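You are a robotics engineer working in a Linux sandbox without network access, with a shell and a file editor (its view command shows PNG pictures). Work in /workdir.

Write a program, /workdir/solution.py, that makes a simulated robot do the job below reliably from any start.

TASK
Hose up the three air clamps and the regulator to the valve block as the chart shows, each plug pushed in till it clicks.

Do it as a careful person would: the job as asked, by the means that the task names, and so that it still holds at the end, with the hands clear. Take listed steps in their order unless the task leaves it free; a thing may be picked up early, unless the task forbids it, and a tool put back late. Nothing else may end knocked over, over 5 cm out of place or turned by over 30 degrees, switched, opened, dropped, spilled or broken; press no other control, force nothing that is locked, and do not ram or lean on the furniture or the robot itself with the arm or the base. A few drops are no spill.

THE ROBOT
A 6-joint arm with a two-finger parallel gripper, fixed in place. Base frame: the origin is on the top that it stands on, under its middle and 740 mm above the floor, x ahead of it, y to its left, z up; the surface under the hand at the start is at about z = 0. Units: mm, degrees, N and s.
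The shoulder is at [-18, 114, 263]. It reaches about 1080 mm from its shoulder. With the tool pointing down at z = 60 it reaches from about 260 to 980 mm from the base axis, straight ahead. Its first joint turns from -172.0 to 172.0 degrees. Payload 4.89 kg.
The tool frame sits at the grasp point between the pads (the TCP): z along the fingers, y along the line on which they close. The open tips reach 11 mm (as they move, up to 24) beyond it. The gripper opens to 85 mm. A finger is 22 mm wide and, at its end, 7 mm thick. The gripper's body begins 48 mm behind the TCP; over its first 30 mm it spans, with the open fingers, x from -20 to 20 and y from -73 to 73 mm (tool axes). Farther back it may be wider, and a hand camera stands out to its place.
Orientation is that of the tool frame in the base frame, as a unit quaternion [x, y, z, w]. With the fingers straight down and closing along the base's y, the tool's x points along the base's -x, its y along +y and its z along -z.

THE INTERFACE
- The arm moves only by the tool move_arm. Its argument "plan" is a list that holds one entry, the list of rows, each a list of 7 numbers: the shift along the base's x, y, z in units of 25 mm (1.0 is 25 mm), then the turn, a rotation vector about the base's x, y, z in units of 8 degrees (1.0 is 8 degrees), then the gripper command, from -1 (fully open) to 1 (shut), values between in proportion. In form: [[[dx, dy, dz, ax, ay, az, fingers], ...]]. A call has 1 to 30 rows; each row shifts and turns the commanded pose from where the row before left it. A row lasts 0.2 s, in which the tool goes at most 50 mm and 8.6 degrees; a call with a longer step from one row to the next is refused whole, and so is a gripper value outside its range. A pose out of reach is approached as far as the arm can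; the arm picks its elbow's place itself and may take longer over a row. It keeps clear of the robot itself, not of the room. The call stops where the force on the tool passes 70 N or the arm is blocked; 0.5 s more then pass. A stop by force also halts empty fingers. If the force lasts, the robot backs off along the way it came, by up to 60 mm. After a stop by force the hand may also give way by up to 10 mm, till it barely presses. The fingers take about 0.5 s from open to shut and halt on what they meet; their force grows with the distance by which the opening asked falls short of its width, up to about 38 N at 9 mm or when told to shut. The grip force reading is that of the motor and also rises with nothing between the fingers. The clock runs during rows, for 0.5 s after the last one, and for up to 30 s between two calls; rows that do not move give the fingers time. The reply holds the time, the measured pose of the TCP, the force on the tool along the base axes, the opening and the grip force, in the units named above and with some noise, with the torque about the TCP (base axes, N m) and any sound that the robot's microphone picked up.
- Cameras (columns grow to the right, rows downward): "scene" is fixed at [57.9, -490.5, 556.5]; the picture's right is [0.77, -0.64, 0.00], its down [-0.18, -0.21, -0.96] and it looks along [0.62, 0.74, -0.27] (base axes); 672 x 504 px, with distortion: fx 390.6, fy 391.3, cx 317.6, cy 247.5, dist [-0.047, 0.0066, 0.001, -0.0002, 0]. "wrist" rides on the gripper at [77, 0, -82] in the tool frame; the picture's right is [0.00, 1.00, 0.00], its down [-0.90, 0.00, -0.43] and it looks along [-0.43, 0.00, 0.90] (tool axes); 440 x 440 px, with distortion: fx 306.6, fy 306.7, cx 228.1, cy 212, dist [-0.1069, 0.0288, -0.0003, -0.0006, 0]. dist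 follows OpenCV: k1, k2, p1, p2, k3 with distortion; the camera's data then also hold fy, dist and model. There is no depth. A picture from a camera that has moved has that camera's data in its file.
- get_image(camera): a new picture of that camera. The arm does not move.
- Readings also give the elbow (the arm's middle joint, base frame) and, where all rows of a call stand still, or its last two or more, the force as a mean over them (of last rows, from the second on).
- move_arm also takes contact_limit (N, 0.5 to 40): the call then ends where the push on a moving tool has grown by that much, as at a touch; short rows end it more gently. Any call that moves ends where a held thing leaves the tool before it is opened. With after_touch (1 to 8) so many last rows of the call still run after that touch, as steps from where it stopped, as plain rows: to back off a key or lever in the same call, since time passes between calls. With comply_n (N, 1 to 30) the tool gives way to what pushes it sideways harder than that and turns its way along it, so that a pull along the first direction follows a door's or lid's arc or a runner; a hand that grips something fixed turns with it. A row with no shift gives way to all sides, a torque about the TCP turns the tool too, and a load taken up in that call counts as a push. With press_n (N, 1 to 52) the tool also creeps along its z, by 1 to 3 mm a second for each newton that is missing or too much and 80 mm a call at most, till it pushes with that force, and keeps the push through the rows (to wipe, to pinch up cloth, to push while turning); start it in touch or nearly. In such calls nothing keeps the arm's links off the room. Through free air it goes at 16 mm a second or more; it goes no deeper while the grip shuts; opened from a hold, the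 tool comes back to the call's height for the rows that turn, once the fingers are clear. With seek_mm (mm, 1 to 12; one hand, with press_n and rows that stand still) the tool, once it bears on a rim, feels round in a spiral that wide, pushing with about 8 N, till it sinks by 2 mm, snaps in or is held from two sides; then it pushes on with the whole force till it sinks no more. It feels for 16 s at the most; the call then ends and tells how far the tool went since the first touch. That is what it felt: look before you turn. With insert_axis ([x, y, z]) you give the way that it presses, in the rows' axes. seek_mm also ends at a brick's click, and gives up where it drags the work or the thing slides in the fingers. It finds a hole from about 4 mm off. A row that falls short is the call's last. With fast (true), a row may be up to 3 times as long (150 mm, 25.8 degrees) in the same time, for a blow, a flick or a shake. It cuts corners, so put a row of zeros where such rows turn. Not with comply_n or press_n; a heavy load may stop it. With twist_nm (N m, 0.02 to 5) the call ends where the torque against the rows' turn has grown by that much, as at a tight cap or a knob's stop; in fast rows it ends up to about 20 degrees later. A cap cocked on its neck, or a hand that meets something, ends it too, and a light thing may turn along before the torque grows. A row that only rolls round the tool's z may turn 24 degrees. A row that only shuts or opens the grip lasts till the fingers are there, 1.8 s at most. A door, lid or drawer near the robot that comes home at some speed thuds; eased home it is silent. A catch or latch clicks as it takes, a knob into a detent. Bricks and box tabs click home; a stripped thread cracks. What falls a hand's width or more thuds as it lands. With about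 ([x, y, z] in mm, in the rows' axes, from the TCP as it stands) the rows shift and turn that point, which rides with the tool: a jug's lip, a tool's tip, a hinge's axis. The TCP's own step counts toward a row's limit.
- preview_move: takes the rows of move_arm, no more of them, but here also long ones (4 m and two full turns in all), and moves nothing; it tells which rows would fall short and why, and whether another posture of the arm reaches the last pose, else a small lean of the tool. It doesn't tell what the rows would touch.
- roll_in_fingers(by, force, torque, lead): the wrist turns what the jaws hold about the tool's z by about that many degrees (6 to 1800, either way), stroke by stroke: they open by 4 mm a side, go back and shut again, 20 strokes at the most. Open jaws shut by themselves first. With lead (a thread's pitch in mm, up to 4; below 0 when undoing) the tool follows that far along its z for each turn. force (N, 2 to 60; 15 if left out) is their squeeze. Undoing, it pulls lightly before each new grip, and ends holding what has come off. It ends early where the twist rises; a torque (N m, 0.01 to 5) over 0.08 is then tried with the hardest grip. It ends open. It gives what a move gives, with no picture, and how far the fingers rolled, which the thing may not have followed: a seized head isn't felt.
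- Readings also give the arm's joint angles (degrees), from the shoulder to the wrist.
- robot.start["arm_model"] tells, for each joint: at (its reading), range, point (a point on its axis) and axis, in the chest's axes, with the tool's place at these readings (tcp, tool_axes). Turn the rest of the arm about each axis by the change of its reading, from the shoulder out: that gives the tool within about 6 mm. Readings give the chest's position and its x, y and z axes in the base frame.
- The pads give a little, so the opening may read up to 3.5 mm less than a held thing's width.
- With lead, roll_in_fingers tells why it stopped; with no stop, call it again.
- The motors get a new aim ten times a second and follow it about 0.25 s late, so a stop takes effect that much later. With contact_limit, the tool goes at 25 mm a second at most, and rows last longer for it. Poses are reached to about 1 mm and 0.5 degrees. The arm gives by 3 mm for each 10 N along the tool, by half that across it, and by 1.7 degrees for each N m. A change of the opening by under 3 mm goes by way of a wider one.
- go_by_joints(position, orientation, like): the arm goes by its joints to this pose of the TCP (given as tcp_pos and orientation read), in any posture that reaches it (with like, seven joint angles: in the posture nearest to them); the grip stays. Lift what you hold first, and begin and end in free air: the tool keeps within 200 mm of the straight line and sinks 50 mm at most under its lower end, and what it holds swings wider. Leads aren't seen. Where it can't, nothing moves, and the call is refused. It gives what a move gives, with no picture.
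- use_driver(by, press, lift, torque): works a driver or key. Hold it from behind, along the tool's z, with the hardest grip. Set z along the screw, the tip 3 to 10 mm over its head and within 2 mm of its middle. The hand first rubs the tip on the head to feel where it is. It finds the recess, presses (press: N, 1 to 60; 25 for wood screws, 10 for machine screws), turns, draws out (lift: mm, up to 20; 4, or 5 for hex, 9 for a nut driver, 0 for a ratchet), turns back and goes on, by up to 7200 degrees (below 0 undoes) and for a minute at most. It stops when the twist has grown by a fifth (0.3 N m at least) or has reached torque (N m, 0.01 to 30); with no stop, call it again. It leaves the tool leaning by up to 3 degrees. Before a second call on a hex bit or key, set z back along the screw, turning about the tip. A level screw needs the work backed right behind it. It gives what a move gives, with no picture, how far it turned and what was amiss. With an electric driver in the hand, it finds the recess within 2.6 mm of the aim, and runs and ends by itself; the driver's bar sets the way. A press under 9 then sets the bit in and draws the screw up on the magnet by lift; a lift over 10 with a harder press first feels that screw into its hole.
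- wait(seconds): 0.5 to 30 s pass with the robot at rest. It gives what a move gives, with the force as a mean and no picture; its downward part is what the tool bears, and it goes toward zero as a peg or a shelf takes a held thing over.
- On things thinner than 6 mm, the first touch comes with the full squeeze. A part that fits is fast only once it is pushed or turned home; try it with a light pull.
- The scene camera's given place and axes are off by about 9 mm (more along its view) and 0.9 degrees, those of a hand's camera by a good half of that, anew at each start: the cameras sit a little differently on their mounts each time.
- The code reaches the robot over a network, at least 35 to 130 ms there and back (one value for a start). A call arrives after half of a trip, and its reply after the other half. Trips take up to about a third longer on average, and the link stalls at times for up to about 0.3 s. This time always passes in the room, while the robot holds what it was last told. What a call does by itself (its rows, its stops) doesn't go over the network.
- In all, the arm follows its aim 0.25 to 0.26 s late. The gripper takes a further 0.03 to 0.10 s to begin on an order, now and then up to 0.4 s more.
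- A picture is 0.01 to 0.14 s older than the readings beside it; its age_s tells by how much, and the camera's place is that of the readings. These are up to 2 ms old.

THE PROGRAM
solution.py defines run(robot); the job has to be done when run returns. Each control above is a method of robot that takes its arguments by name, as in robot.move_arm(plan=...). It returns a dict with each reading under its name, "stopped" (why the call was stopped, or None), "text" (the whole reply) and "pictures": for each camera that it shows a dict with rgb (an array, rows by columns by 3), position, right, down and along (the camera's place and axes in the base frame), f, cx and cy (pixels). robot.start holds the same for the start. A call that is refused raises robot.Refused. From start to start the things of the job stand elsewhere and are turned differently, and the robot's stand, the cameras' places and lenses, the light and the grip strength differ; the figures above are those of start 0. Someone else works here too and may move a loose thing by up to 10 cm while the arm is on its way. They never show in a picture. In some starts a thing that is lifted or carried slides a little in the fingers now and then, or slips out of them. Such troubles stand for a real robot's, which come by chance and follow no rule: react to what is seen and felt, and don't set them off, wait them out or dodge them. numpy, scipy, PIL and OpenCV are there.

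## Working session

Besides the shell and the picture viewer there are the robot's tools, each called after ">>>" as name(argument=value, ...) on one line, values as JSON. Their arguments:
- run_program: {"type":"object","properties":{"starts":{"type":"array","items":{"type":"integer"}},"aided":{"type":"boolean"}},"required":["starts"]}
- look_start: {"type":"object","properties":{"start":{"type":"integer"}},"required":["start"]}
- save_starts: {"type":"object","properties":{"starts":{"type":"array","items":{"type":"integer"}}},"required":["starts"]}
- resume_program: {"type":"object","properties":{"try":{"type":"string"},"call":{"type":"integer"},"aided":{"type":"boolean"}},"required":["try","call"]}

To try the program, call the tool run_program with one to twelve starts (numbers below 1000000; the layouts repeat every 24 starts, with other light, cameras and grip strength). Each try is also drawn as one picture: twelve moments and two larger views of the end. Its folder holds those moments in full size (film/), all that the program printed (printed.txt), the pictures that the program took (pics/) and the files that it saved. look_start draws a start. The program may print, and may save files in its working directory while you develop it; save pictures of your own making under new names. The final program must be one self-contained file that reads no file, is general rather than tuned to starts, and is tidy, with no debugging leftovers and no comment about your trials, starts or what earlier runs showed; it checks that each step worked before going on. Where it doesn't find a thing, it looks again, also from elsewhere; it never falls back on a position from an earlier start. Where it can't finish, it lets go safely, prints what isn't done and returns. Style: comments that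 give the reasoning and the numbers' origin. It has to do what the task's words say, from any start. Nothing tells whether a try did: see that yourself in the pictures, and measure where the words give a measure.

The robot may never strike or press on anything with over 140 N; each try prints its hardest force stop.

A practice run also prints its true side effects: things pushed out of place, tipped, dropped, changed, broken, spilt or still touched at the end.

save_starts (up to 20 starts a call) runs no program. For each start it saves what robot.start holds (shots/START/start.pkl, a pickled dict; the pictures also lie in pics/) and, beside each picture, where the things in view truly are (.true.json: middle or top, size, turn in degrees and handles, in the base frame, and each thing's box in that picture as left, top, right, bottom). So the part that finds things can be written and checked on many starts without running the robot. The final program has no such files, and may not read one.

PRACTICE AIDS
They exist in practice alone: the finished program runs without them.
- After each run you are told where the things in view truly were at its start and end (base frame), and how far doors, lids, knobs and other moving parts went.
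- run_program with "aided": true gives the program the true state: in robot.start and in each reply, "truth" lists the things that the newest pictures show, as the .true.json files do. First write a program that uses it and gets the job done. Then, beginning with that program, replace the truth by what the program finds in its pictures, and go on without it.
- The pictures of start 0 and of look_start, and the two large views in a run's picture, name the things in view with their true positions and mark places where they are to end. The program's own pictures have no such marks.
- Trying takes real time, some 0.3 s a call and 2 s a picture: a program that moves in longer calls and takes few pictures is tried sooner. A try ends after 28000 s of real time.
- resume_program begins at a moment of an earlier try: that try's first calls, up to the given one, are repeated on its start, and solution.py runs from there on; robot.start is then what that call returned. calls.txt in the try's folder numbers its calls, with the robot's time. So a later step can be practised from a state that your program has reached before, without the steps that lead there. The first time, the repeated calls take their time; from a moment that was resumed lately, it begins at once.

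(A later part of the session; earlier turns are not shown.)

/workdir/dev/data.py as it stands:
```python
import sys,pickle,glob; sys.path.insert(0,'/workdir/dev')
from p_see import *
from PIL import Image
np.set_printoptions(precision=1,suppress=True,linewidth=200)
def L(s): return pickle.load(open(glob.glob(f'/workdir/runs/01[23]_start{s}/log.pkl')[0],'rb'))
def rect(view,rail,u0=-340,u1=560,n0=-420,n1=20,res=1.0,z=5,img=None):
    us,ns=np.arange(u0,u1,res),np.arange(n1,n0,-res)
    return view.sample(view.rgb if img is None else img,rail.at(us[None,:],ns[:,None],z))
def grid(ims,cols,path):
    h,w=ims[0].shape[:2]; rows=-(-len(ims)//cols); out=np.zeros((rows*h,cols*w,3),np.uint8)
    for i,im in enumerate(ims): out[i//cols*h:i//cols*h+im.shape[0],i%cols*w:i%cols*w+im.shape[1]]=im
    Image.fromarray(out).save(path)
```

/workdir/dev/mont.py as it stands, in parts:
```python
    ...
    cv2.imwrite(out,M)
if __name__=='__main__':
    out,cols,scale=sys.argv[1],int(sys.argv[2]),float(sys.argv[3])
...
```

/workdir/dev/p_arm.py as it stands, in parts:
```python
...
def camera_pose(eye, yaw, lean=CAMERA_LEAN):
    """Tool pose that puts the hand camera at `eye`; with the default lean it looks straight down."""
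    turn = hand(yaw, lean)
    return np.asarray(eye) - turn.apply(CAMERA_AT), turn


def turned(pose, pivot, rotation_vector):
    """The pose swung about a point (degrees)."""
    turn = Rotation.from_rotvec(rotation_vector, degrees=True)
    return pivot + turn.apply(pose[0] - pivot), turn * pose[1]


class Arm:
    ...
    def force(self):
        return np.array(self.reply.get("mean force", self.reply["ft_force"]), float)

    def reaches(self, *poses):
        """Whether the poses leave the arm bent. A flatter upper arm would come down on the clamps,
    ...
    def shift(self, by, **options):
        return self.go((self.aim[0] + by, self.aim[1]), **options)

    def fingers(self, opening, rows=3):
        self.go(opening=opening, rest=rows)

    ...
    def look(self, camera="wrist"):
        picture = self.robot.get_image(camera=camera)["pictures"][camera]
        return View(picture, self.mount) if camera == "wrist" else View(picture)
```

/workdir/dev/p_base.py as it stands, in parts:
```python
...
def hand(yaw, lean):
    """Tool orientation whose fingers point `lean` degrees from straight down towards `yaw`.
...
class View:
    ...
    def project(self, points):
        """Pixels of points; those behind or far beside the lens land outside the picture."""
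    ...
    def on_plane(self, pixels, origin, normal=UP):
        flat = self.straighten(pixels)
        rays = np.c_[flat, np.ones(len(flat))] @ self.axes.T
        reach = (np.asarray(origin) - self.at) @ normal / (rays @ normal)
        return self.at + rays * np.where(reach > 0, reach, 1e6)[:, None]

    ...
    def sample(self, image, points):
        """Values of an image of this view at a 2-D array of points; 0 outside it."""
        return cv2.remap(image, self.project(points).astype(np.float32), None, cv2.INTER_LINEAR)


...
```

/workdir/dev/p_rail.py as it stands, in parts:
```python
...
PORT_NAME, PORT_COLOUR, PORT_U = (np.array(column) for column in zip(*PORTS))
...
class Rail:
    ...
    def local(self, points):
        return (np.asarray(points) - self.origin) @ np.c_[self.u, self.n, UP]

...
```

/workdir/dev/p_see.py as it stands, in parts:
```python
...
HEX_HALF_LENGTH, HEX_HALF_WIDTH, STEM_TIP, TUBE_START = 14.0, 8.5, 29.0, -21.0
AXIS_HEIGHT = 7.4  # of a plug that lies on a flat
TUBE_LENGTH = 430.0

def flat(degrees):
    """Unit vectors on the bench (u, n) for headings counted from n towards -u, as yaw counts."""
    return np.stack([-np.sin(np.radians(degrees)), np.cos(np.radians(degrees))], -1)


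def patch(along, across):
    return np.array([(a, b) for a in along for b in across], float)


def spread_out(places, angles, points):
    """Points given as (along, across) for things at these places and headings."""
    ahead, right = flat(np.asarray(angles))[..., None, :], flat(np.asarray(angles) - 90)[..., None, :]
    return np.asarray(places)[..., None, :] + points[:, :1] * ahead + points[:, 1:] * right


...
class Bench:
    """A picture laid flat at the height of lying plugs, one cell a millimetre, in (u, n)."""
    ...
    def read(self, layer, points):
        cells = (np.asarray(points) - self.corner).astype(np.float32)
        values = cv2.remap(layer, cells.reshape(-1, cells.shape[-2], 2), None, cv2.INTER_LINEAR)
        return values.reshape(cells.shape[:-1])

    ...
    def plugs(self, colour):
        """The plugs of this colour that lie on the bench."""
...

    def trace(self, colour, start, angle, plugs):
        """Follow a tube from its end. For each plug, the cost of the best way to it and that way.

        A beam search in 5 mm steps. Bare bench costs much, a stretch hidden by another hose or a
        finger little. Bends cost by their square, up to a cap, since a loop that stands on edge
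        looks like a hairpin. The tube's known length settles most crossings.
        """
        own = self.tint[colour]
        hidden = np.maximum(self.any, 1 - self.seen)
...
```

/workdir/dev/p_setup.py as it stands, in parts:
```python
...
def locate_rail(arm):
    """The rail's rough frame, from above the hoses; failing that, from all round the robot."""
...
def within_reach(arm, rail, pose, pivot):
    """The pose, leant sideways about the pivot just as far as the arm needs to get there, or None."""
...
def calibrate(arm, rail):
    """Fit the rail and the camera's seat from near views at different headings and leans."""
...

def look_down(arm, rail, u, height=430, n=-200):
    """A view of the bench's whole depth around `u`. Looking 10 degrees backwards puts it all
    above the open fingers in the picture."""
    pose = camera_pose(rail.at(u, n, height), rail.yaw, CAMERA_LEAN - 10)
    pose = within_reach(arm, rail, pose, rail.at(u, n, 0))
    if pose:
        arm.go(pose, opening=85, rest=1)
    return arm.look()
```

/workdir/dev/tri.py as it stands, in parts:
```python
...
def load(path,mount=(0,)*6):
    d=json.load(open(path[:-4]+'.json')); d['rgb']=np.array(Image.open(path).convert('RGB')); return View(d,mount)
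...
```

```bash
cd /workdir/dev; cat >> data.py <<'EOF'
def bench_image(b,scale=1.5,paths=(),plugs=(),tint=False):
    h,w=b.any.shape; rail=b.rail
    us=np.arange(b.corner[0],b.corner[0]+w,1/scale); ns=np.arange(b.corner[1]+h,b.corner[1],-1/scale)
    if tint:
        t=b.tint; im=(np.dstack([t['red']+t['yellow'],t['yellow'],t['blue']]).clip(0,1)*255).astype(np.uint8)[::-1]; im=cv2.resize(im,(len(us),len(ns)))
    else: im=b.view.sample(b.view.rgb,rail.at(us[None,:],ns[:,None],AXIS_HEIGHT)).copy()
    px=lambda p:np.round(np.c_[(np.atleast_2d(p)[:,0]-us[0])*scale,(ns[0]-np.atleast_2d(p)[:,1])*scale]).astype(np.int32)
    for p in paths: cv2.polylines(im,[px(p)],False,(255,255,255),1)
    for p in plugs: cv2.polylines(im,[px([p.at(14,-8.5),p.at(14,0),p.at(29),p.at(14,0),p.at(14,8.5),p.at(-14,8.5),p.at(-14,-8.5)])],True,(0,255,0),1)
    return im
EOF
python3 - <<'EOF'
from data import *
ims=[]
for s,k,c,at in [(25,1,'yellow',(5,-116)),(26,2,'red',(-177,-147)),(40,2,'yellow',(-16,-100)),(45,1,'yellow',(40,-176))]:
    l=L(s); b=Bench(l['survey'][k],l['rail']); P=b.plugs(c); p=min(P,key=lambda q:np.linalg.norm(q.place-at))
    res=b.trace(c,p.at(TUBE_START),p.angle+180,[q for q in P if q is not p])
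    im=bench_image(b,1.2,[min(res,key=lambda x:x[0])[1]],P,tint=True); o=np.zeros((680,1000,3),np.uint8); o[:im.shape[0],:min(1000,im.shape[1])]=im[:680,:1000]; ims.append(o)
grid(ims,2,'m1.png')
EOF
```

```text
(no output)
```

View /workdir/dev/m1.png

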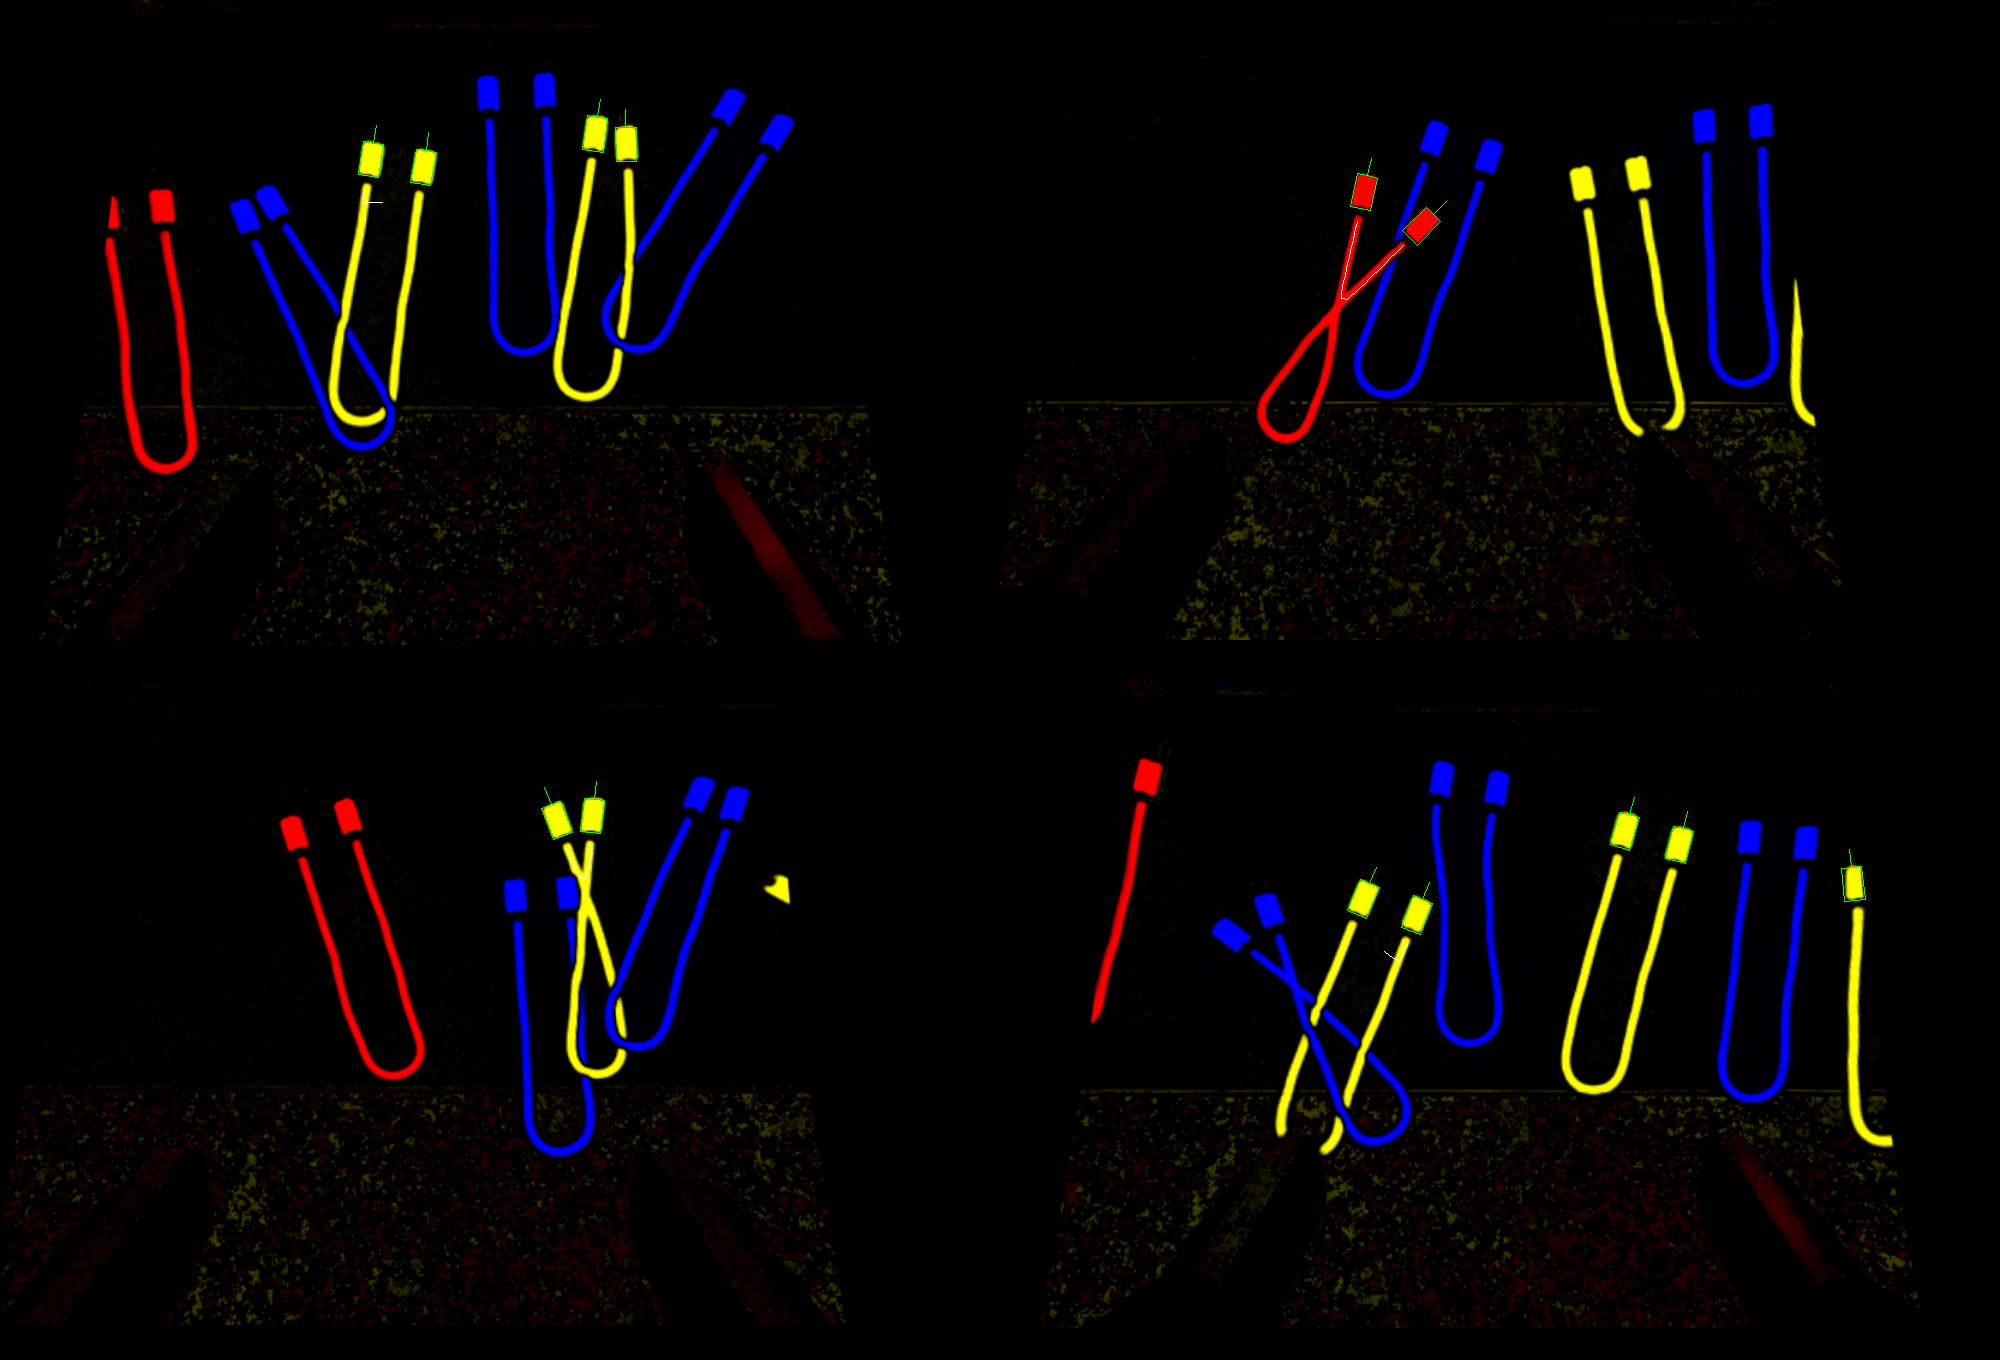

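```bash
cd /workdir/dev; python3 - <<'EOF'
s=open('p_see.py').read()
s=s[:s.index('    def trace(self')]
s=s.replace("TUBE_LENGTH = 430.0","TUBE_LENGTH = 422.0")
s+='''    def follow(self, colour, start, angle):
        """Ways from a tube's end to a little past its middle: for each 5 mm step of a beam search,
        the places, headings, costs and parents.

        Bare bench costs much, a stretch hidden by another hose or a finger little. The hoses keep
        their U, so a bend is dear in a leg and cheap in the middle. Its cost has a cap, since a
        loop that stands on edge looks like a hairpin.
        """
        own = cv2.blur(self.tint[colour], (3, 3))
        gain = 2 * own + (1 - own) * np.maximum(1.6 * self.any, 1.2 * (1 - self.seen))
        turns = np.array([-75, -45, -26, -15, -8, -3, 0, 3, 8, 15, 26, 45, 75.0])
        places = spread_out(start, angle, patch([0], (-4, -2, 0, 2, 4)))
        angles, costs, steps = np.full(5, float(angle)), np.zeros(5), []
        for length in np.arange(5, TUBE_LENGTH / 2 + 50, 5):
            bend = (turns / 16) ** 2 if length < TUBE_LENGTH / 2 - 45 else (turns / 40) ** 2
            new_angles = angles[:, None] + turns
            new_places = places[:, None] + 5 * flat(new_angles)
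            new_costs = (costs[:, None] + np.minimum(bend, 2 + abs(turns) / 20) + 2 - self.read(gain, new_places)).ravel()
            new_angles, new_places = new_angles.ravel(), new_places.reshape(-1, 2)
            order = np.argsort(new_costs)[:3000]
            cells = np.c_[new_places[order] // 2.5, new_angles[order] % 360 // 12] @ [1e7, 1e3, 1]
            keep = order[np.sort(np.unique(cells, return_index=True)[1])][:600]
            places, angles, costs = new_places[keep], new_angles[keep], new_costs[keep]
            steps.append((places, angles, costs, keep // len(turns)))
        return steps


def join(one, other):
    """Cost and course of the best tube of the right length made of two followed halves."""
    middle = int(TUBE_LENGTH / 10)
    near = range(middle - 9, len(other))
    # With the root of its cost as a further coordinate, the nearest state is the cheapest to join.
    states = np.vstack([np.c_[other[k][0] / 3, -3 * flat(other[k][1]),
                              np.sqrt(other[k][2] + ((5 * (middle + k + 2) - TUBE_LENGTH) / 14) ** 2)] for k in near])
    origins = [(k, i) for k in near for i in range(len(other[k][0]))]
    places, angles, costs, _ = one[middle]
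    gaps, partners = cKDTree(states).query(np.c_[places / 3, 3 * flat(angles), 0 * costs])
    best = np.argmin(costs + gaps ** 2)

    def way_back(steps, last, index):
        way = []
        for points, _, _, parents in steps[last::-1]:
            way.append(points[index])
            index = parents[index]
        return way

    course = way_back(one, middle, best)[::-1] + way_back(other, *origins[partners[best]])
    return costs[best] + gaps[best] ** 2, np.array(course)


def cheapest_pairing(costs, left):
    """Total cost and pairs of the best pairing. An end may stay single (its mate is out of sight)
    at about the cost of a tube that is badly hidden."""
    if not left:
        return 0.0, []
    first, rest = left[0], left[1:]
    total, pairs = cheapest_pairing(costs, rest)
    options = [(total + 20, pairs)]
    for mate in rest:
        total, pairs = cheapest_pairing(costs, [k for k in rest if k != mate])
        options.append((total + costs[first, mate], pairs + [(first, mate)]))
    return min(options)
'''
open('p_see.py','w').write(s)
EOF
cat > t_trace.py <<'EOF'
from data import *
import time,itertools
lens=[]
for s in range(24,48):
    l=L(s); r=l['rail']; msg=[]; t=time.time()
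    for v,(lo,hi) in zip(l['survey'],[(230,600),(-10,230),(-400,-10)]):
        b=Bench(v,r)
        for c in COLOURS:
            P=b.plugs(c); F=[b.follow(c,p.at(TUBE_START),p.angle+180) for p in P]
            C=np.full((len(P),len(P)),999.)
            for i,j in itertools.combinations(range(len(P)),2): C[i,j]=C[j,i]=join(F[i],F[j])[0]
            tot,pairs=cheapest_pairing(C,list(range(len(P))))
            for i,j in pairs:
                if not lo<=(P[i].place[0]+P[j].place[0])/2<hi: continue
                C2=C.copy(); C2[i,j]=C2[j,i]=999; margin=cheapest_pairing(C2,list(range(len(P))))[0]-tot
                d=np.linalg.norm(P[i].place-P[j].place); lens.append((C[i,j],margin))
                if d>70 or margin<15: msg.append(f"{P[i]}-{P[j]} {C[i,j]:.0f} m{margin:.0f} d{d:.0f}")
    print(s,round(time.time()-t,1),len(lens),msg)
lens=np.array(lens); print(np.percentile(lens,[1,10,50,90,99],axis=0))
EOF
python3 t_trace.py
```

```text
24 4.9 7 ['y(54,-149,51|0.98)-y(37,-173,74|0.98) 3 m1 d29', 'y(222,-66,12|0.98)-y(178,-79,11|0.99) 12 m1 d46']
25 4.3 14 []
26 5.6 21 []
27 6.3 28 []
28 5.7 35 ['r(-262,-211,30|0.97)-r(-134,-182,-2|0.97) 3 m37 d131']
29 5.1 42 []
30 4.6 49 []
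31 5.0 56 []
32 4.3 63 ['b(128,-83,-26|0.98)-b(90,-63,-28|0.98) 3 m2 d43', 'b(-130,-94,34|0.98)-b(-91,-68,33|0.97) 15 m1 d47']
33 4.0 70 []
34 4.5 77 []
35 4.5 84 []
36 5.0 91 []
37 4.4 98 []
38 4.3 105 []
39 4.4 112 ['b(319,-170,-31|0.90)-b(280,-146,-32|0.73) 9 m7 d46', 'b(145,-94,8|0.98)-b(98,-101,9|0.98) 3 m9 d47']
40 4.3 119 []
41 5.0 126 ['y(225,-107,46|0.97)-y(248,-93,28|0.99) 5 m8 d27', 'y(438,-82,-39|0.98)-y(460,-108,-64|0.99) 6 m8 d34']
42 4.6 133 []
43 4.1 140 []
44 4.3 147 []
45 4.4 154 []
46 4.2 161 ['y(-32,-106,14|0.99)-y(199,-125,-40|0.98) 3 m0 d231', 'y(13,-94,14|0.99)-y(227,-144,-37|0.98) 5 m0 d219']
47 4.9 168 []
[[ 2.   0.6]
 [ 2.5 28.7]
 [ 3.4 36.5]
 [ 9.1 37.5]
 [14.5 38. ]]
```

```bash
cd /workdir/dev; python3 - <<'EOF'
s=open('p_setup.py').read()
s=s[:s.index('def look_down')]
s+='''def look_down(arm, rail, u, n=-175, height=440):
    """A view of the ports and the bench's whole depth around `u`. Looking 8 degrees backwards
    puts nearly all of it above the open fingers in the picture."""
    pose = camera_pose(rail.at(u, n, height), rail.yaw, CAMERA_LEAN - 8)
    pose = within_reach(arm, rail, pose, rail.at(u, n, 0))
    if pose:
        arm.go(pose, opening=85, rest=1)
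    return arm.look()
'''
open('p_setup.py','w').write(s)
EOF
cat > /workdir/solution.py <<'EOF'
import sys; sys.path.insert(0,'/workdir/dev')
from p_see import *
import pickle, itertools
CORNER=np.array([-11,0,23.7])
def run(robot):
    arm=Arm(robot); log={'ev':[]}
    def rec(*a): log['ev'].append(a); pickle.dump(log,open('log.pkl','wb'))
    rail=locate_rail(arm); rail=calibrate(arm,rail); log['rail']=rail; log['mount']=arm.mount
    def hold(place,angle,z,lean=45):
        r=hand(rail.yaw+angle,lean); c=np.asarray(place)-5*flat(angle)
        return rail.at(c[0],c[1],z)-r.apply(CORNER),r
    def pick(p):
        for lean in (45,35,25):
            if arm.reaches(hold(p.place,p.angle,0,lean)): break
        arm.go(hold(p.place,p.angle,140,lean),hold(p.place,p.angle,70,lean),opening=85,rest=1)
        v=arm.look(); b=Bench(v,rail); q=min(b.plugs(p.colour),key=lambda x:np.linalg.norm(x.place-p.place)); rec('hover',v,p,q)
        arm.fingers(30)
        arm.go(hold(q.place,q.angle,18,lean),step=25)
        arm.go(hold(q.place,q.angle,6,lean),step=3,contact_limit=4)
        ok=arm.go(hold(q.place,q.angle,-4,lean),step=1,contact_limit=3)
        pos,r=arm.pose(); z=rail.local(pos+r.apply(CORNER))[2]; f=arm.force()
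        arm.shift(0.8*UP,rest=2); pos,r=arm.pose(); z2=rail.local(pos+r.apply(CORNER))[2]
        arm.fingers(0,4)
        print('pick',p,q,lean,'touch',round(z,1),f,round(z2,1),arm.reply['opening'],arm.force())
        return lean,z2-z
    def insert(port,lean,dz):
        u=PORT_U[port]; z=50-7.4+dz
        for roll in (0,-10,-20,-30,-40):
            P=lambda n,zz: turned(hold((u,n-29),0,zz,lean),rail.at(u,n,zz-z+50),roll*rail.n)
            if arm.reaches(P(-30,z+35),P(-8,z)): break
        arm.go((arm.aim[0]+75*UP,arm.aim[1]),P(-30,z+35),P(-8,z),step=20,rest=2)
        rec('hand',arm.look(),port,arm.pose(),lean,roll)
        f=arm.force()
        arm.go(rest=29,press_n=20,seek_mm=5,insert_axis=[float(x) for x in rail.n])
        d=rail.local(arm.pose()[0])-rail.local(P(15,z)[0])
        print('  ins',PORT_NAME[port],roll,f,arm.reply.get('heard'),d.round(1),arm.reply['clock'],arm.reply['stopped'], [l for l in arm.reply['text'].split('\n') if 'went' in l])
        rec('seated',arm.look(),port,arm.pose(),lean,roll)
        arm.fingers(28); arm.go((arm.aim[0]+60*UP-15*rail.n,arm.aim[1]),step=25)
    for first,second,uu,side in [(13,9,420,1),(12,8,315,1),(5,11,210,1),(4,10,105,1),(2,7,0,1),(1,6,-105,1),(0,3,-210,1)]:
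        c=PORT_COLOUR[first]
        v=look_down(arm,rail,uu); b=Bench(v,rail); P=b.plugs(c); rec('top',v,P)
        p=max(P,key=lambda x:x.place[0]*side)
        insert(first,*pick(p))
        v=look_down(arm,rail,PORT_U[first]); b=Bench(v,rail); P=b.plugs(c)
        s=rail.local(v.on_plane(v.project(rail.at(PORT_U[first],-37,50)),rail.at(0,0,AXIS_HEIGHT)))[0,:2]
        F=b.follow(c,s,180); J=[join(F,b.follow(c,q.at(TUBE_START),q.angle+180)) for q in P]
        k=int(np.argmin([j[0] for j in J])); rec('mate',v,P,J[k][1]); print(' mate',P,[round(j[0]) for j in J])
        insert(second,*pick(P[k]))
    for u in (300,0): rec('top',look_down(arm,rail,u),[])
    print(arm.sounds)
EOF
```

```text
(no output)
```

>>> run_program(starts=[30,29])

```text
start 30: the program crashed; ended at 469 s after 229 calls; force stops 1, the hardest at 83 N; side effects: none; picture: runs/014_start30/film.png
truly, at the start (base frame, mm): red air hose middle [195.0, -299.0, 4.0]; red hose plug middle [158.0, -176.0, 8.0], turned 6.0 degrees; red hose plug middle [204.0, -171.0, 8.0], turned 6.0 degrees; blue air hose middle [334.0, -353.0, 4.0]; blue hose plug middle [334.0, -224.0, 8.0], turned -10.0 degrees; blue hose plug middle [380.0, -232.0, 8.0], turned -10.0 degrees; yellow air hose middle [471.0, -336.0, 4.0]; yellow hose plug middle [430.0, -214.0, 8.0], turned 8.0 degrees; yellow hose plug middle [476.0, -207.0, 8.0], turned 8.0 degrees; blue air hose middle [591.0, -310.0, 7.0]; blue hose plug middle [540.0, -190.0, 8.0], turned 14.0 degrees; blue hose plug middle [584.0, -183.0, 8.0], turned 14.0 degrees; yellow air hose middle [654.0, -344.0, 6.0]; yellow hose plug middle [654.0, -217.0, 8.0], turned -12.0 degrees; yellow hose plug middle [703.0, -223.0, 8.0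], turned -12.0 degrees; blue air hose middle [796.0, -364.0, 4.0]
truly, at the end (base frame, mm): red air hose middle [238.0, -253.0, 17.0]; red hose plug middle [149.0, -151.0, 8.0], turned 29.0 degrees; red hose plug middle [255.0, -119.0, 50.0], turned 0.0 degrees; blue air hose middle [546.0, -253.0, 45.0]; blue hose plug middle [550.0, -124.0, 51.0], turned -1.0 degrees; blue hose plug middle [459.0, -170.0, 10.0], turned 50.0 degrees; yellow air hose middle [592.0, -216.0, 100.0]; yellow hose plug middle [495.0, -179.0, 14.0], turned 39.0 degrees; yellow hose plug middle [586.0, -120.0, 50.0], turned 1.0 degrees; blue air hose middle [594.0, -311.0, 6.0]; blue hose plug middle [541.0, -193.0, 8.0], turned 13.0 degrees; blue hose plug middle [595.0, -181.0, 8.0], turned 10.0 degrees; yellow air hose middle [651.0, -342.0, 6.0]; yellow hose plug middle [651.0, -215.0, 8.0], turned -10.0 degrees; yellow hose plug middle [678.0, -217.0, 8.0], turned -3.0 degrees; blue air hose middle [537.0, -170.0, 60.0]
nce the first touch: [0.8, 15.9, 4.2]']
pick b(153,-75,7|0.85) b(153,-75,8|0.70) 45 touch 11.3 [1.7 0.  4.1] 12.3 4.8 [ 2.73  2.31 13.18]
STOP stopped in row 8: the force on the tool passed its limit at 83 N (the readings are from after the stop); the commanded pose is now the measured one True [ 571.8 -187.3   98.7] [ 337. -161.   67.] [-47.6, 35.7, 0.0, 99.6, 100.2, 61.0, 28.1]
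  ins GREEN CLOSE 0 [16.8  2.3 -4.6] None [245.5   1.4  31.3] 396.8 stopped in row 29: it sank and bears again, or is held from two sides; the commanded pose is now the measured one ['the tool went since the first touch: [10.2, 31.8, -0.4]']
 mate [b(71,-32,-48|0.82), b(-63,-127,154|0.79), b(-109,-117,156|0.80)] [167, 58, 45]
STOP stopped in row 23: the arm was blocked (forearm on something outside); the commanded pose is now the measured one True [ 340.6 -211.   108.1] [ 338. -215.   93.] [-30.9, 23.5, 0.0, 147.8, 178.5, 135.0, -99.4]
pick b(-109,-117,156|0.80) b(-110,-118,-8|0.87) 45 touch 1.7 [1.1 0.4 3.4] 2.2 17.8 [0.78 0.66 2.15]
  ins 2A 0 [ 0.44 -1.02  0.63] None [-1.3 -6.7  4.8] 434.2 stopped in row 22: it sank and bears again, or is held from two sides; the commanded pose is now the measured one ['the tool went since the first touch: [-1.1, 12.6, 2.9]']
STOP None True [ 204.6 -185.9  110.6] [ 206. -188.   93.] [-85.8, 11.2, 0.0, 135.6, 101.5, 90.7, -0.5]
pick r(-238,-64,5|0.98) r(-237,-64,8|0.99) 45 touch 1.2 [0.  0.1 0.2] 1.2 17.5 [-0.53 -0.28  1.96]
  ins REGULATOR OUT 0 [ 0.33 -0.05 -0.26] snap [0.2 0.2 2.5] 460.5 stopped in row 20: it sank and bears again, or is held from two sides; the commanded pose is now the measured one ['the tool went since the first touch: [0.1, 11.4, 1.5]']
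 mate [r(-293,-43,28|0.98)] [3]
STOP None True [ 152.3 -163.6  120.7] [ 156. -165.   93.] [-82.8, 6.0, 0.0, 140.4, 103.1, 105.1, -15.4]
Traceback (most recent call last):
  File "solution.py", line 48, in run
    insert(second,*pick(P[k]))
                   ~~~~^^^^^^
  File "solution.py", line 16, in pick
    v=arm.look(); b=Bench(v,rail); q=min(b.plugs(p.colour),key=lambda x:np.linalg.norm(x.place-p.place)); rec('hover',v,p,q)
                                     ~~~^^^^^^^^^^^^^^^^^^^^^^^^^^^^^^^^^^^^^^^^^^^^^^^^^^^^^^^^^^^^^^^^
ValueError: min() iterable argument is empty

start 29: the program ran to its end; ended at 498 s after 245 calls; force stops 0; side effects: none; picture: runs/014_start29/film.png
truly, at the start (base frame, mm): red air hose middle [372.0, 135.0, 4.0]; red hose plug middle [248.0, 171.0, 8.0], turned 64.0 degrees; red hose plug middle [269.0, 213.0, 8.0], turned 64.0 degrees; blue air hose middle [423.0, 344.0, 4.0]; blue hose plug middle [300.0, 302.0, 8.0], turned 98.0 degrees; blue hose plug middle [294.0, 349.0, 8.0], turned 98.0 degrees; yellow air hose middle [458.0, 438.0, 4.0]; yellow hose plug middle [329.0, 447.0, 8.0], turned 75.0 degrees; yellow hose plug middle [341.0, 493.0, 8.0], turned 75.0 degrees; blue air hose middle [387.0, 542.0, 4.0]; blue hose plug middle [262.0, 511.0, 8.0], turned 93.0 degrees; blue hose plug middle [259.0, 558.0, 8.0], turned 93.0 degrees; yellow air hose middle [417.0, 631.0, 4.0]; yellow hose plug middle [289.0, 644.0, 8.0], turned 74.0 degrees; yellow hose plug middle [302.0, 689.0, 8.0], turned 74.0 degrees; blue air hose middle [401.0, 748.0, 4.0]
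truly, at the end (base frame, mm): red air hose middle [325.0, 349.0, 45.0]; red hose plug middle [219.0, 442.0, 50.0], turned 89.0 degrees; red hose plug middle [220.0, 255.0, 50.0], turned 91.0 degrees; blue air hose middle [423.0, 344.0, 4.0]; blue hose plug middle [300.0, 302.0, 8.0], turned 98.0 degrees; blue hose plug middle [294.0, 349.0, 8.0], turned 98.0 degrees; yellow air hose middle [457.0, 437.0, 4.0]; yellow hose plug middle [328.0, 443.0, 8.0], turned 77.0 degrees; yellow hose plug middle [339.0, 488.0, 8.0], turned 78.0 degrees; blue air hose middle [344.0, 464.0, 20.0]; blue hose plug middle [234.0, 518.0, 8.0], turned 55.0 degrees; blue hose plug middle [220.0, 478.0, 50.0], turned 89.0 degrees; yellow air hose middle [305.0, 495.0, 35.0]; yellow hose plug middle [233.0, 541.0, 8.0], turned 46.0 degrees; yellow hose plug middle [221.0, 374.0, 50.0], turned 94.0 degrees; blue air hose middle [308.0, 675.0, 55.0]
touch 1.4 [-0.9  0.9 -0.6] 2.3 17.3 [0.02 0.15 0.31]
  ins 1A 0 [-0.28  0.16 -0.45] snap [-0.8  3.5  3.4] 248.4 stopped in row 29: it sank and bears again, or is held from two sides; the commanded pose is now the measured one ['the tool went since the first touch: [-18.0, 0.4, 3.8]']
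 mate [b(-139,-93,9|0.97), b(90,-30,-39|0.98), b(-93,-86,9|0.97)] [290, 3, 215]
pick b(90,-30,-39|0.98) b(89,-32,-40|1.00) 45 touch 22.0 [ 0.2 -0.2  3.7] 22.3 0.0 [0.01 0.01 0.52]
  ins ORANGE CLOSE 0 [-0.15  0.18 -0.37] None [ 5.5  2.9 -2.9] 288.5 None ['the tool went since the first touch: [0.1, 6.1, -3.2]']
pick y(248,-94,-20|0.77) y(247,-96,-17|1.00) 45 touch 1.6 [-0.1  1.1  0.1] 2.8 17.7 [-0.01  0.2   0.77]
  ins GREEN OPEN 0 [ 0.5   2.07 -0.49] None [0.5 2.8 2.3] 317.0 stopped in row 21: it sank and bears again, or is held from two sides; the commanded pose is now the measured one ['the tool went since the first touch: [-9.6, 0.1, 1.1]']
 mate [y(100,-25,-36|0.97), y(5,-122,-16|0.98)] [20, 2766]
pick y(100,-25,-36|0.97) y(98,-27,-34|1.00) 45 touch 16.5 [2.9 0.7 0.9] 16.8 0.0 [0.69 0.29 0.67]
  ins 2B 0 [ 0.01  0.06 -0.26] None [ 1.2  2.8 -3.5] 356.3 None ['the tool went since the first touch: [0.0, 2.0, -2.7]']
pick b(77,-25,-32|0.93) b(76,-28,-37|0.98) 45 touch 22.4 [0.9 3.4 3.1] 22.4 0.1 [0.06 0.27 0.69]
  ins GREEN CLOSE 0 [ 0.    0.14 -0.21] None [ 0.2  2.7 -1. ] 396.4 None ['the tool went since the first touch: [0.1, 1.0, -0.2]']
 mate [b(-93,-87,9|0.98), b(-139,-94,9|0.97), b(77,-25,-32|0.93)] [117, 102, 97]
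pick b(77,-25,-32|0.93) b(74,-27,-34|0.98) 45 touch 22.9 [1.6 2.3 4.1] 23.4 0.1 [0.25 0.56 0.21]
  ins 2A 0 [ 0.21  0.06 -0.28] None [-3.   2.9 -4. ] 436.5 None ['the tool went since the first touch: [0.0, -1.1, -3.7]']
pick r(-230,-61,-27|0.98) r(-230,-63,-27|1.00) 45 touch 1.5 [-0.7 -0.1  1.2] 1.5 17.0 [0.7  1.12 1.6 ]
  ins REGULATOR OUT 0 [-0.13  0.12 -0.76] snap [-0.5  2.6  3. ] 463.7 stopped in row 29: it sank and bears again, or is held from two sides; the commanded pose is now the measured one ['the tool went since the first touch: [-16.0, -2.2, 2.9]']
 mate [r(-269,-29,19|0.98)] [4]
pick r(-269,-29,19|0.98) r(-269,-30,18|1.00) 45 touch 1.4 [-0.2  0.4  0.5] 2.4 17.3 [-0.19 -0.18  0.04]
  ins P 0 [-0.05 -0.4  -0.13] snap [-0.4  2.3  1.7] 491.0 stopped in row 21: it sank and bears again, or is held from two sides; the commanded pose is now the measured one ['the tool went since the first touch: [-11.4, 0.2, 1.2]']
['snap', 'snap', 'snap', 'snap', 'snap']
```

```bash
cd /workdir; for s in 29 30; do cut -c1-200 runs/014_start$s/printed.txt | sed 's/stopped in row/@/; s/the commanded pose is now the measured one//; s/the tool went since the first touch//' | head -24; done; cat > dev/ev.py <<'EOF'
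from data import *
def events(run):
    return pickle.load(open(f'/workdir/runs/{run}/log.pkl','rb'))
if __name__=='__main__':
    l=events(sys.argv[1]); kinds=sys.argv[2].split(','); lo,hi=(int(x) for x in sys.argv[3:5]); ims=[]
    for i,e in enumerate(l['ev']):
        if lo<=i<hi and (e[0] in kinds or kinds==['all']):
            im=e[1].rgb.copy(); cv2.putText(im,f'{i} {e[0]}',(5,430),0,0.6,(255,255,255),1); ims.append(im)
    grid(ims[:20],min(5,len(ims)) if len(ims)>8 else 4,'/workdir/dev/m1.png'); print(len(l['ev']))
EOF
cd dev; python3 ev.py 014_start29 all 0 20
```

```text
cal [209.52 442.69  -1.4  179.95] [-2.13 -1.26 -5.78  0.14 -0.62 -0.3 ] 0.07
STOP None True [350.4 848.  215.5] [310. 902.  95.] [56.5, 75.3, 0.0, 3.2, 71.5, 67.7, 54.4]
STOP None True [344.3 852.4 193. ] [311. 902.  43.] [57.0, 77.7, 0.0, 1.4, 71.5, 67.7, 54.5]
pick y(460,-95,0|0.99) y(459,-96,2|1.00) 25 touch 112.8 [-0.2 -0.1 -0.3] 113.6 0.0 [0.16 0.08 0.15]
STOP None True [329.  859.7 166.1] [252. 860.  68.] [58.2, 77.7, 0.0, 5.3, 75.0, 68.0, 55.1]
  ins WHITE OPEN -10 [0.  0.  0.1] None [ -0.2 -20.8  98.3] 52.6 None []
 mate [y(413,-97,2|0.99), y(460,-95,2|0.98), y(247,-94,-17|0.99), y(202,-82,-17|1.00)] [193, 178, 3704, 4289]
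STOP None True [355.4 844.8 222.2] [310. 902.  95.] [56.1, 74.9, 0.0, 3.0, 71.0, 67.7, 53.0]
STOP None True [350.2 848.8 199.4] [311. 902.  43.] [56.5, 75.5, 0.0, 4.9, 73.0, 67.7, 53.5]
pick y(460,-95,2|0.98) y(459,-96,2|1.00) 25 touch 96.1 [-0.6  0.1  0.6] 97.2 0.2 [ 0.07  0.22 -0.14]
STOP None True [328.6 863.7 130.4] [252. 659.  68.] [58.3, 82.1, 0.0, 1.2, 74.8, 67.9, 55.4]
  ins 3B 0 [-0.5  0.5  0.3] None [204.9 -19.9  61.7] 94.7 None []
pick b(362,-77,-15|0.97) b(361,-78,-16|0.99) 45 touch 1.6 [0.4 0.  0.7] 2.4 17.2 [ 0.1  -0.13  0.15]
  ins WHITE CLOSE -20 [ 0.08  0.12 -0.32] snap [-1.1  3.7  2.2] 120.2 @ 24: it sank and bears again, or is held from two sides;  ['the tool went 
 mate [b(116,-52,4|0.99), b(308,-30,18|0.99)] [6720, 5]
pick b(308,-30,18|0.99) b(307,-32,18|0.99) 35 touch 1.4 [ 0.1 -0.5  0.6] 2.2 15.0 [ 0.28 -0.11 -0.11]
  ins 3A 0 [-0.29  0.16 -0.22] snap [-0.5  1.   0.8] 146.5 @ 24: it sank and bears again, or is held from two sides;  ['the tool went since the f
STOP None True [357.8 802.6 231.9] [310. 903.  95.] [55.7, 73.0, 0.0, 3.4, 63.0, 72.7, 51.2]
STOP None True [349.5 817.  201.1] [311. 902.  43.] [56.5, 76.4, 0.0, 1.1, 64.4, 71.9, 51.9]
pick y(460,-95,4|0.99) y(459,-96,2|0.99) 25 touch 111.0 [ 0.4 -0.4 -0.2] 112.0 0.0 [-0.13 -0.04  0.02]
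STOP None True [332.2 839.1 154.7] [252. 515.  68.] [58.0, 78.7, 0.0, 3.6, 70.3, 70.7, 53.8]
  ins 1B 0 [ 1.  -0.3 -0.1] None [324.2 -23.6  86.5] 186.4 None []
 mate [y(247,-94,-14|0.94), y(4,-122,-16|0.98), y(50,-134,-14|0.98), y(200,-82,-16|0.69)] [329, 691, 706, 200]
pick y(200,-82,-16|0.69) y(202,-82,-19|0.85) 45 touch 13.0 [-1.1 -0.5  4.4] 13.3 4.7 [-0.69 -3.22  9.89]
cal [ 442.   -110.19   -1.21   89.99] [ 0.14  4.52  0.95 -0.1  -0.44  0.22] 0.06
STOP None True [ 884.  -252.7  205.6] [ 912. -233.   95.] [-31.2, 76.0, 0.0, 1.1, 63.1, 71.7, 45.4]
STOP None True [ 893.4 -247.9  143.4] [ 912. -233.   43.] [-30.6, 79.2, 0.0, 3.7, 67.9, 71.6, 44.6]
pick y(469,-118,14|0.98) y(469,-118,14|0.99) 25 touch 1.5 [0.  0.5 0.1] 1.5 17.3 [ 0.06 -0.06  0.14]
STOP None True [ 902.1 -229.6   94. ] [ 863. -152.   68.] [-29.2, 83.7, 0.0, 1.5, 69.5, 71.7, 44.2]
  ins WHITE OPEN 0 [-0.8 -0.9 -0.3] None [ 39.4 -20.3  26.3] 72.8 None []
 mate [y(211,-110,-13|0.99), y(260,-116,-13|0.99), y(458,-33,20|0.99), y(388,-64,31|0.99)] [8321, 7621, 32, 26]
pick y(388,-64,31|0.99) y(389,-65,31|1.00) 25 touch 1.2 [-0.6  0.8  0.9] 1.1 17.1 [-0.37 -0.74  1.81]
  ins 3B 0 [ 0.15  0.12 -0.32] snap [ 0.5 -0.1  2.6] 99.9 @ 19: it sank and bears again, or is held from two sides;  ['the tool went since the fi
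pick b(342,-130,14|0.91) b(344,-131,13|0.97) 35 touch 8.7 [-0.3  0.2  1.3] 8.8 0.1 [-1.95  0.31 11.74]
STOP @ 3: the held thing left the tool;  True [ 788.9 -250.4   52.9] [ 827. -157.   67.] [-36.0, 65.4, 0.0, 45.9, 83.7, 67.7, 35.7]
  ins WHITE CLOSE 0 [ 0.  -0.6  1. ] None [-38.9 -36.5 -16.1] 131.5 None []
 mate [b(98,-82,14|0.98), b(142,-76,14|0.98), b(346,-127,10|0.88), b(315,-134,5|0.95)] [1823, 1284, 743, 803]
pick b(346,-127,10|0.88) b(347,-127,11|0.92) 45 touch 4.8 [0.2 0.6 2. ] 4.8 18.3 [-0.23  0.21  1.69]
  ins 3A 0 [ 0.48 -0.02 -0.16] None [  1.6 -14.3   3.1] 171.8 None [': [2.7, 0.7, 4.7]']
pick y(338,-86,-46|0.98) y(338,-86,-44|1.00) 45 touch 1.3 [-0.2 -0.1  0.3] 2.1 17.4 [ 0.16 -0.06  0.58]
  ins 1B 0 [ 0.37  0.21 -0.36] snap [0.1 3.9 2.9] 200.1 @ 21: it sank and bears again, or is held from two sides;  ['the tool went since the firs
 mate [y(34,-100,8|0.98), y(-12,-106,8|0.99), y(237,-109,-3|0.94), y(208,-102,68|0.82)] [622, 818, 619, 552]
pick y(208,-102,68|0.82) y(211,-108,-9|0.89) 45 touch 11.4 [-0.5 -0.4  1.3] 11.6 0.0 [-1.86 -0.56 10.66]
STOP @ 3: the held thing left the tool;  True [ 650.5 -231.4   49.9] [ 763. -161.   66.] [-46.5, 47.7, 0.0, 87.1, 103.5, 55.9, 42.8]
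  ins ORANGE OPEN 0 [ 0.  -0.1 -0.2] None [-118.1  -28.3  -18.7] 232.5 @ 29: it sank and bears again, or is held from two sides;  ['the tool went
pick b(265,-77,-24|0.97) b(264,-78,-22|1.00) 45 touch 1.0 [-0.5 -0.3 -0.3] 2.1 17.2 [ 0.01 -0.03  0.06]
  ins 1A 0 [ 0.2  -0.07 -0.38] snap [0.  3.8 1.7] 261.2 @ 20: it sank and bears again, or is held from two sides;  ['the tool went since the firs
 mate [b(-64,-126,-10|0.97), b(-110,-118,-10|0.98), b(152,-34,-10|0.94)] [2688, 3012, 11]
58
```

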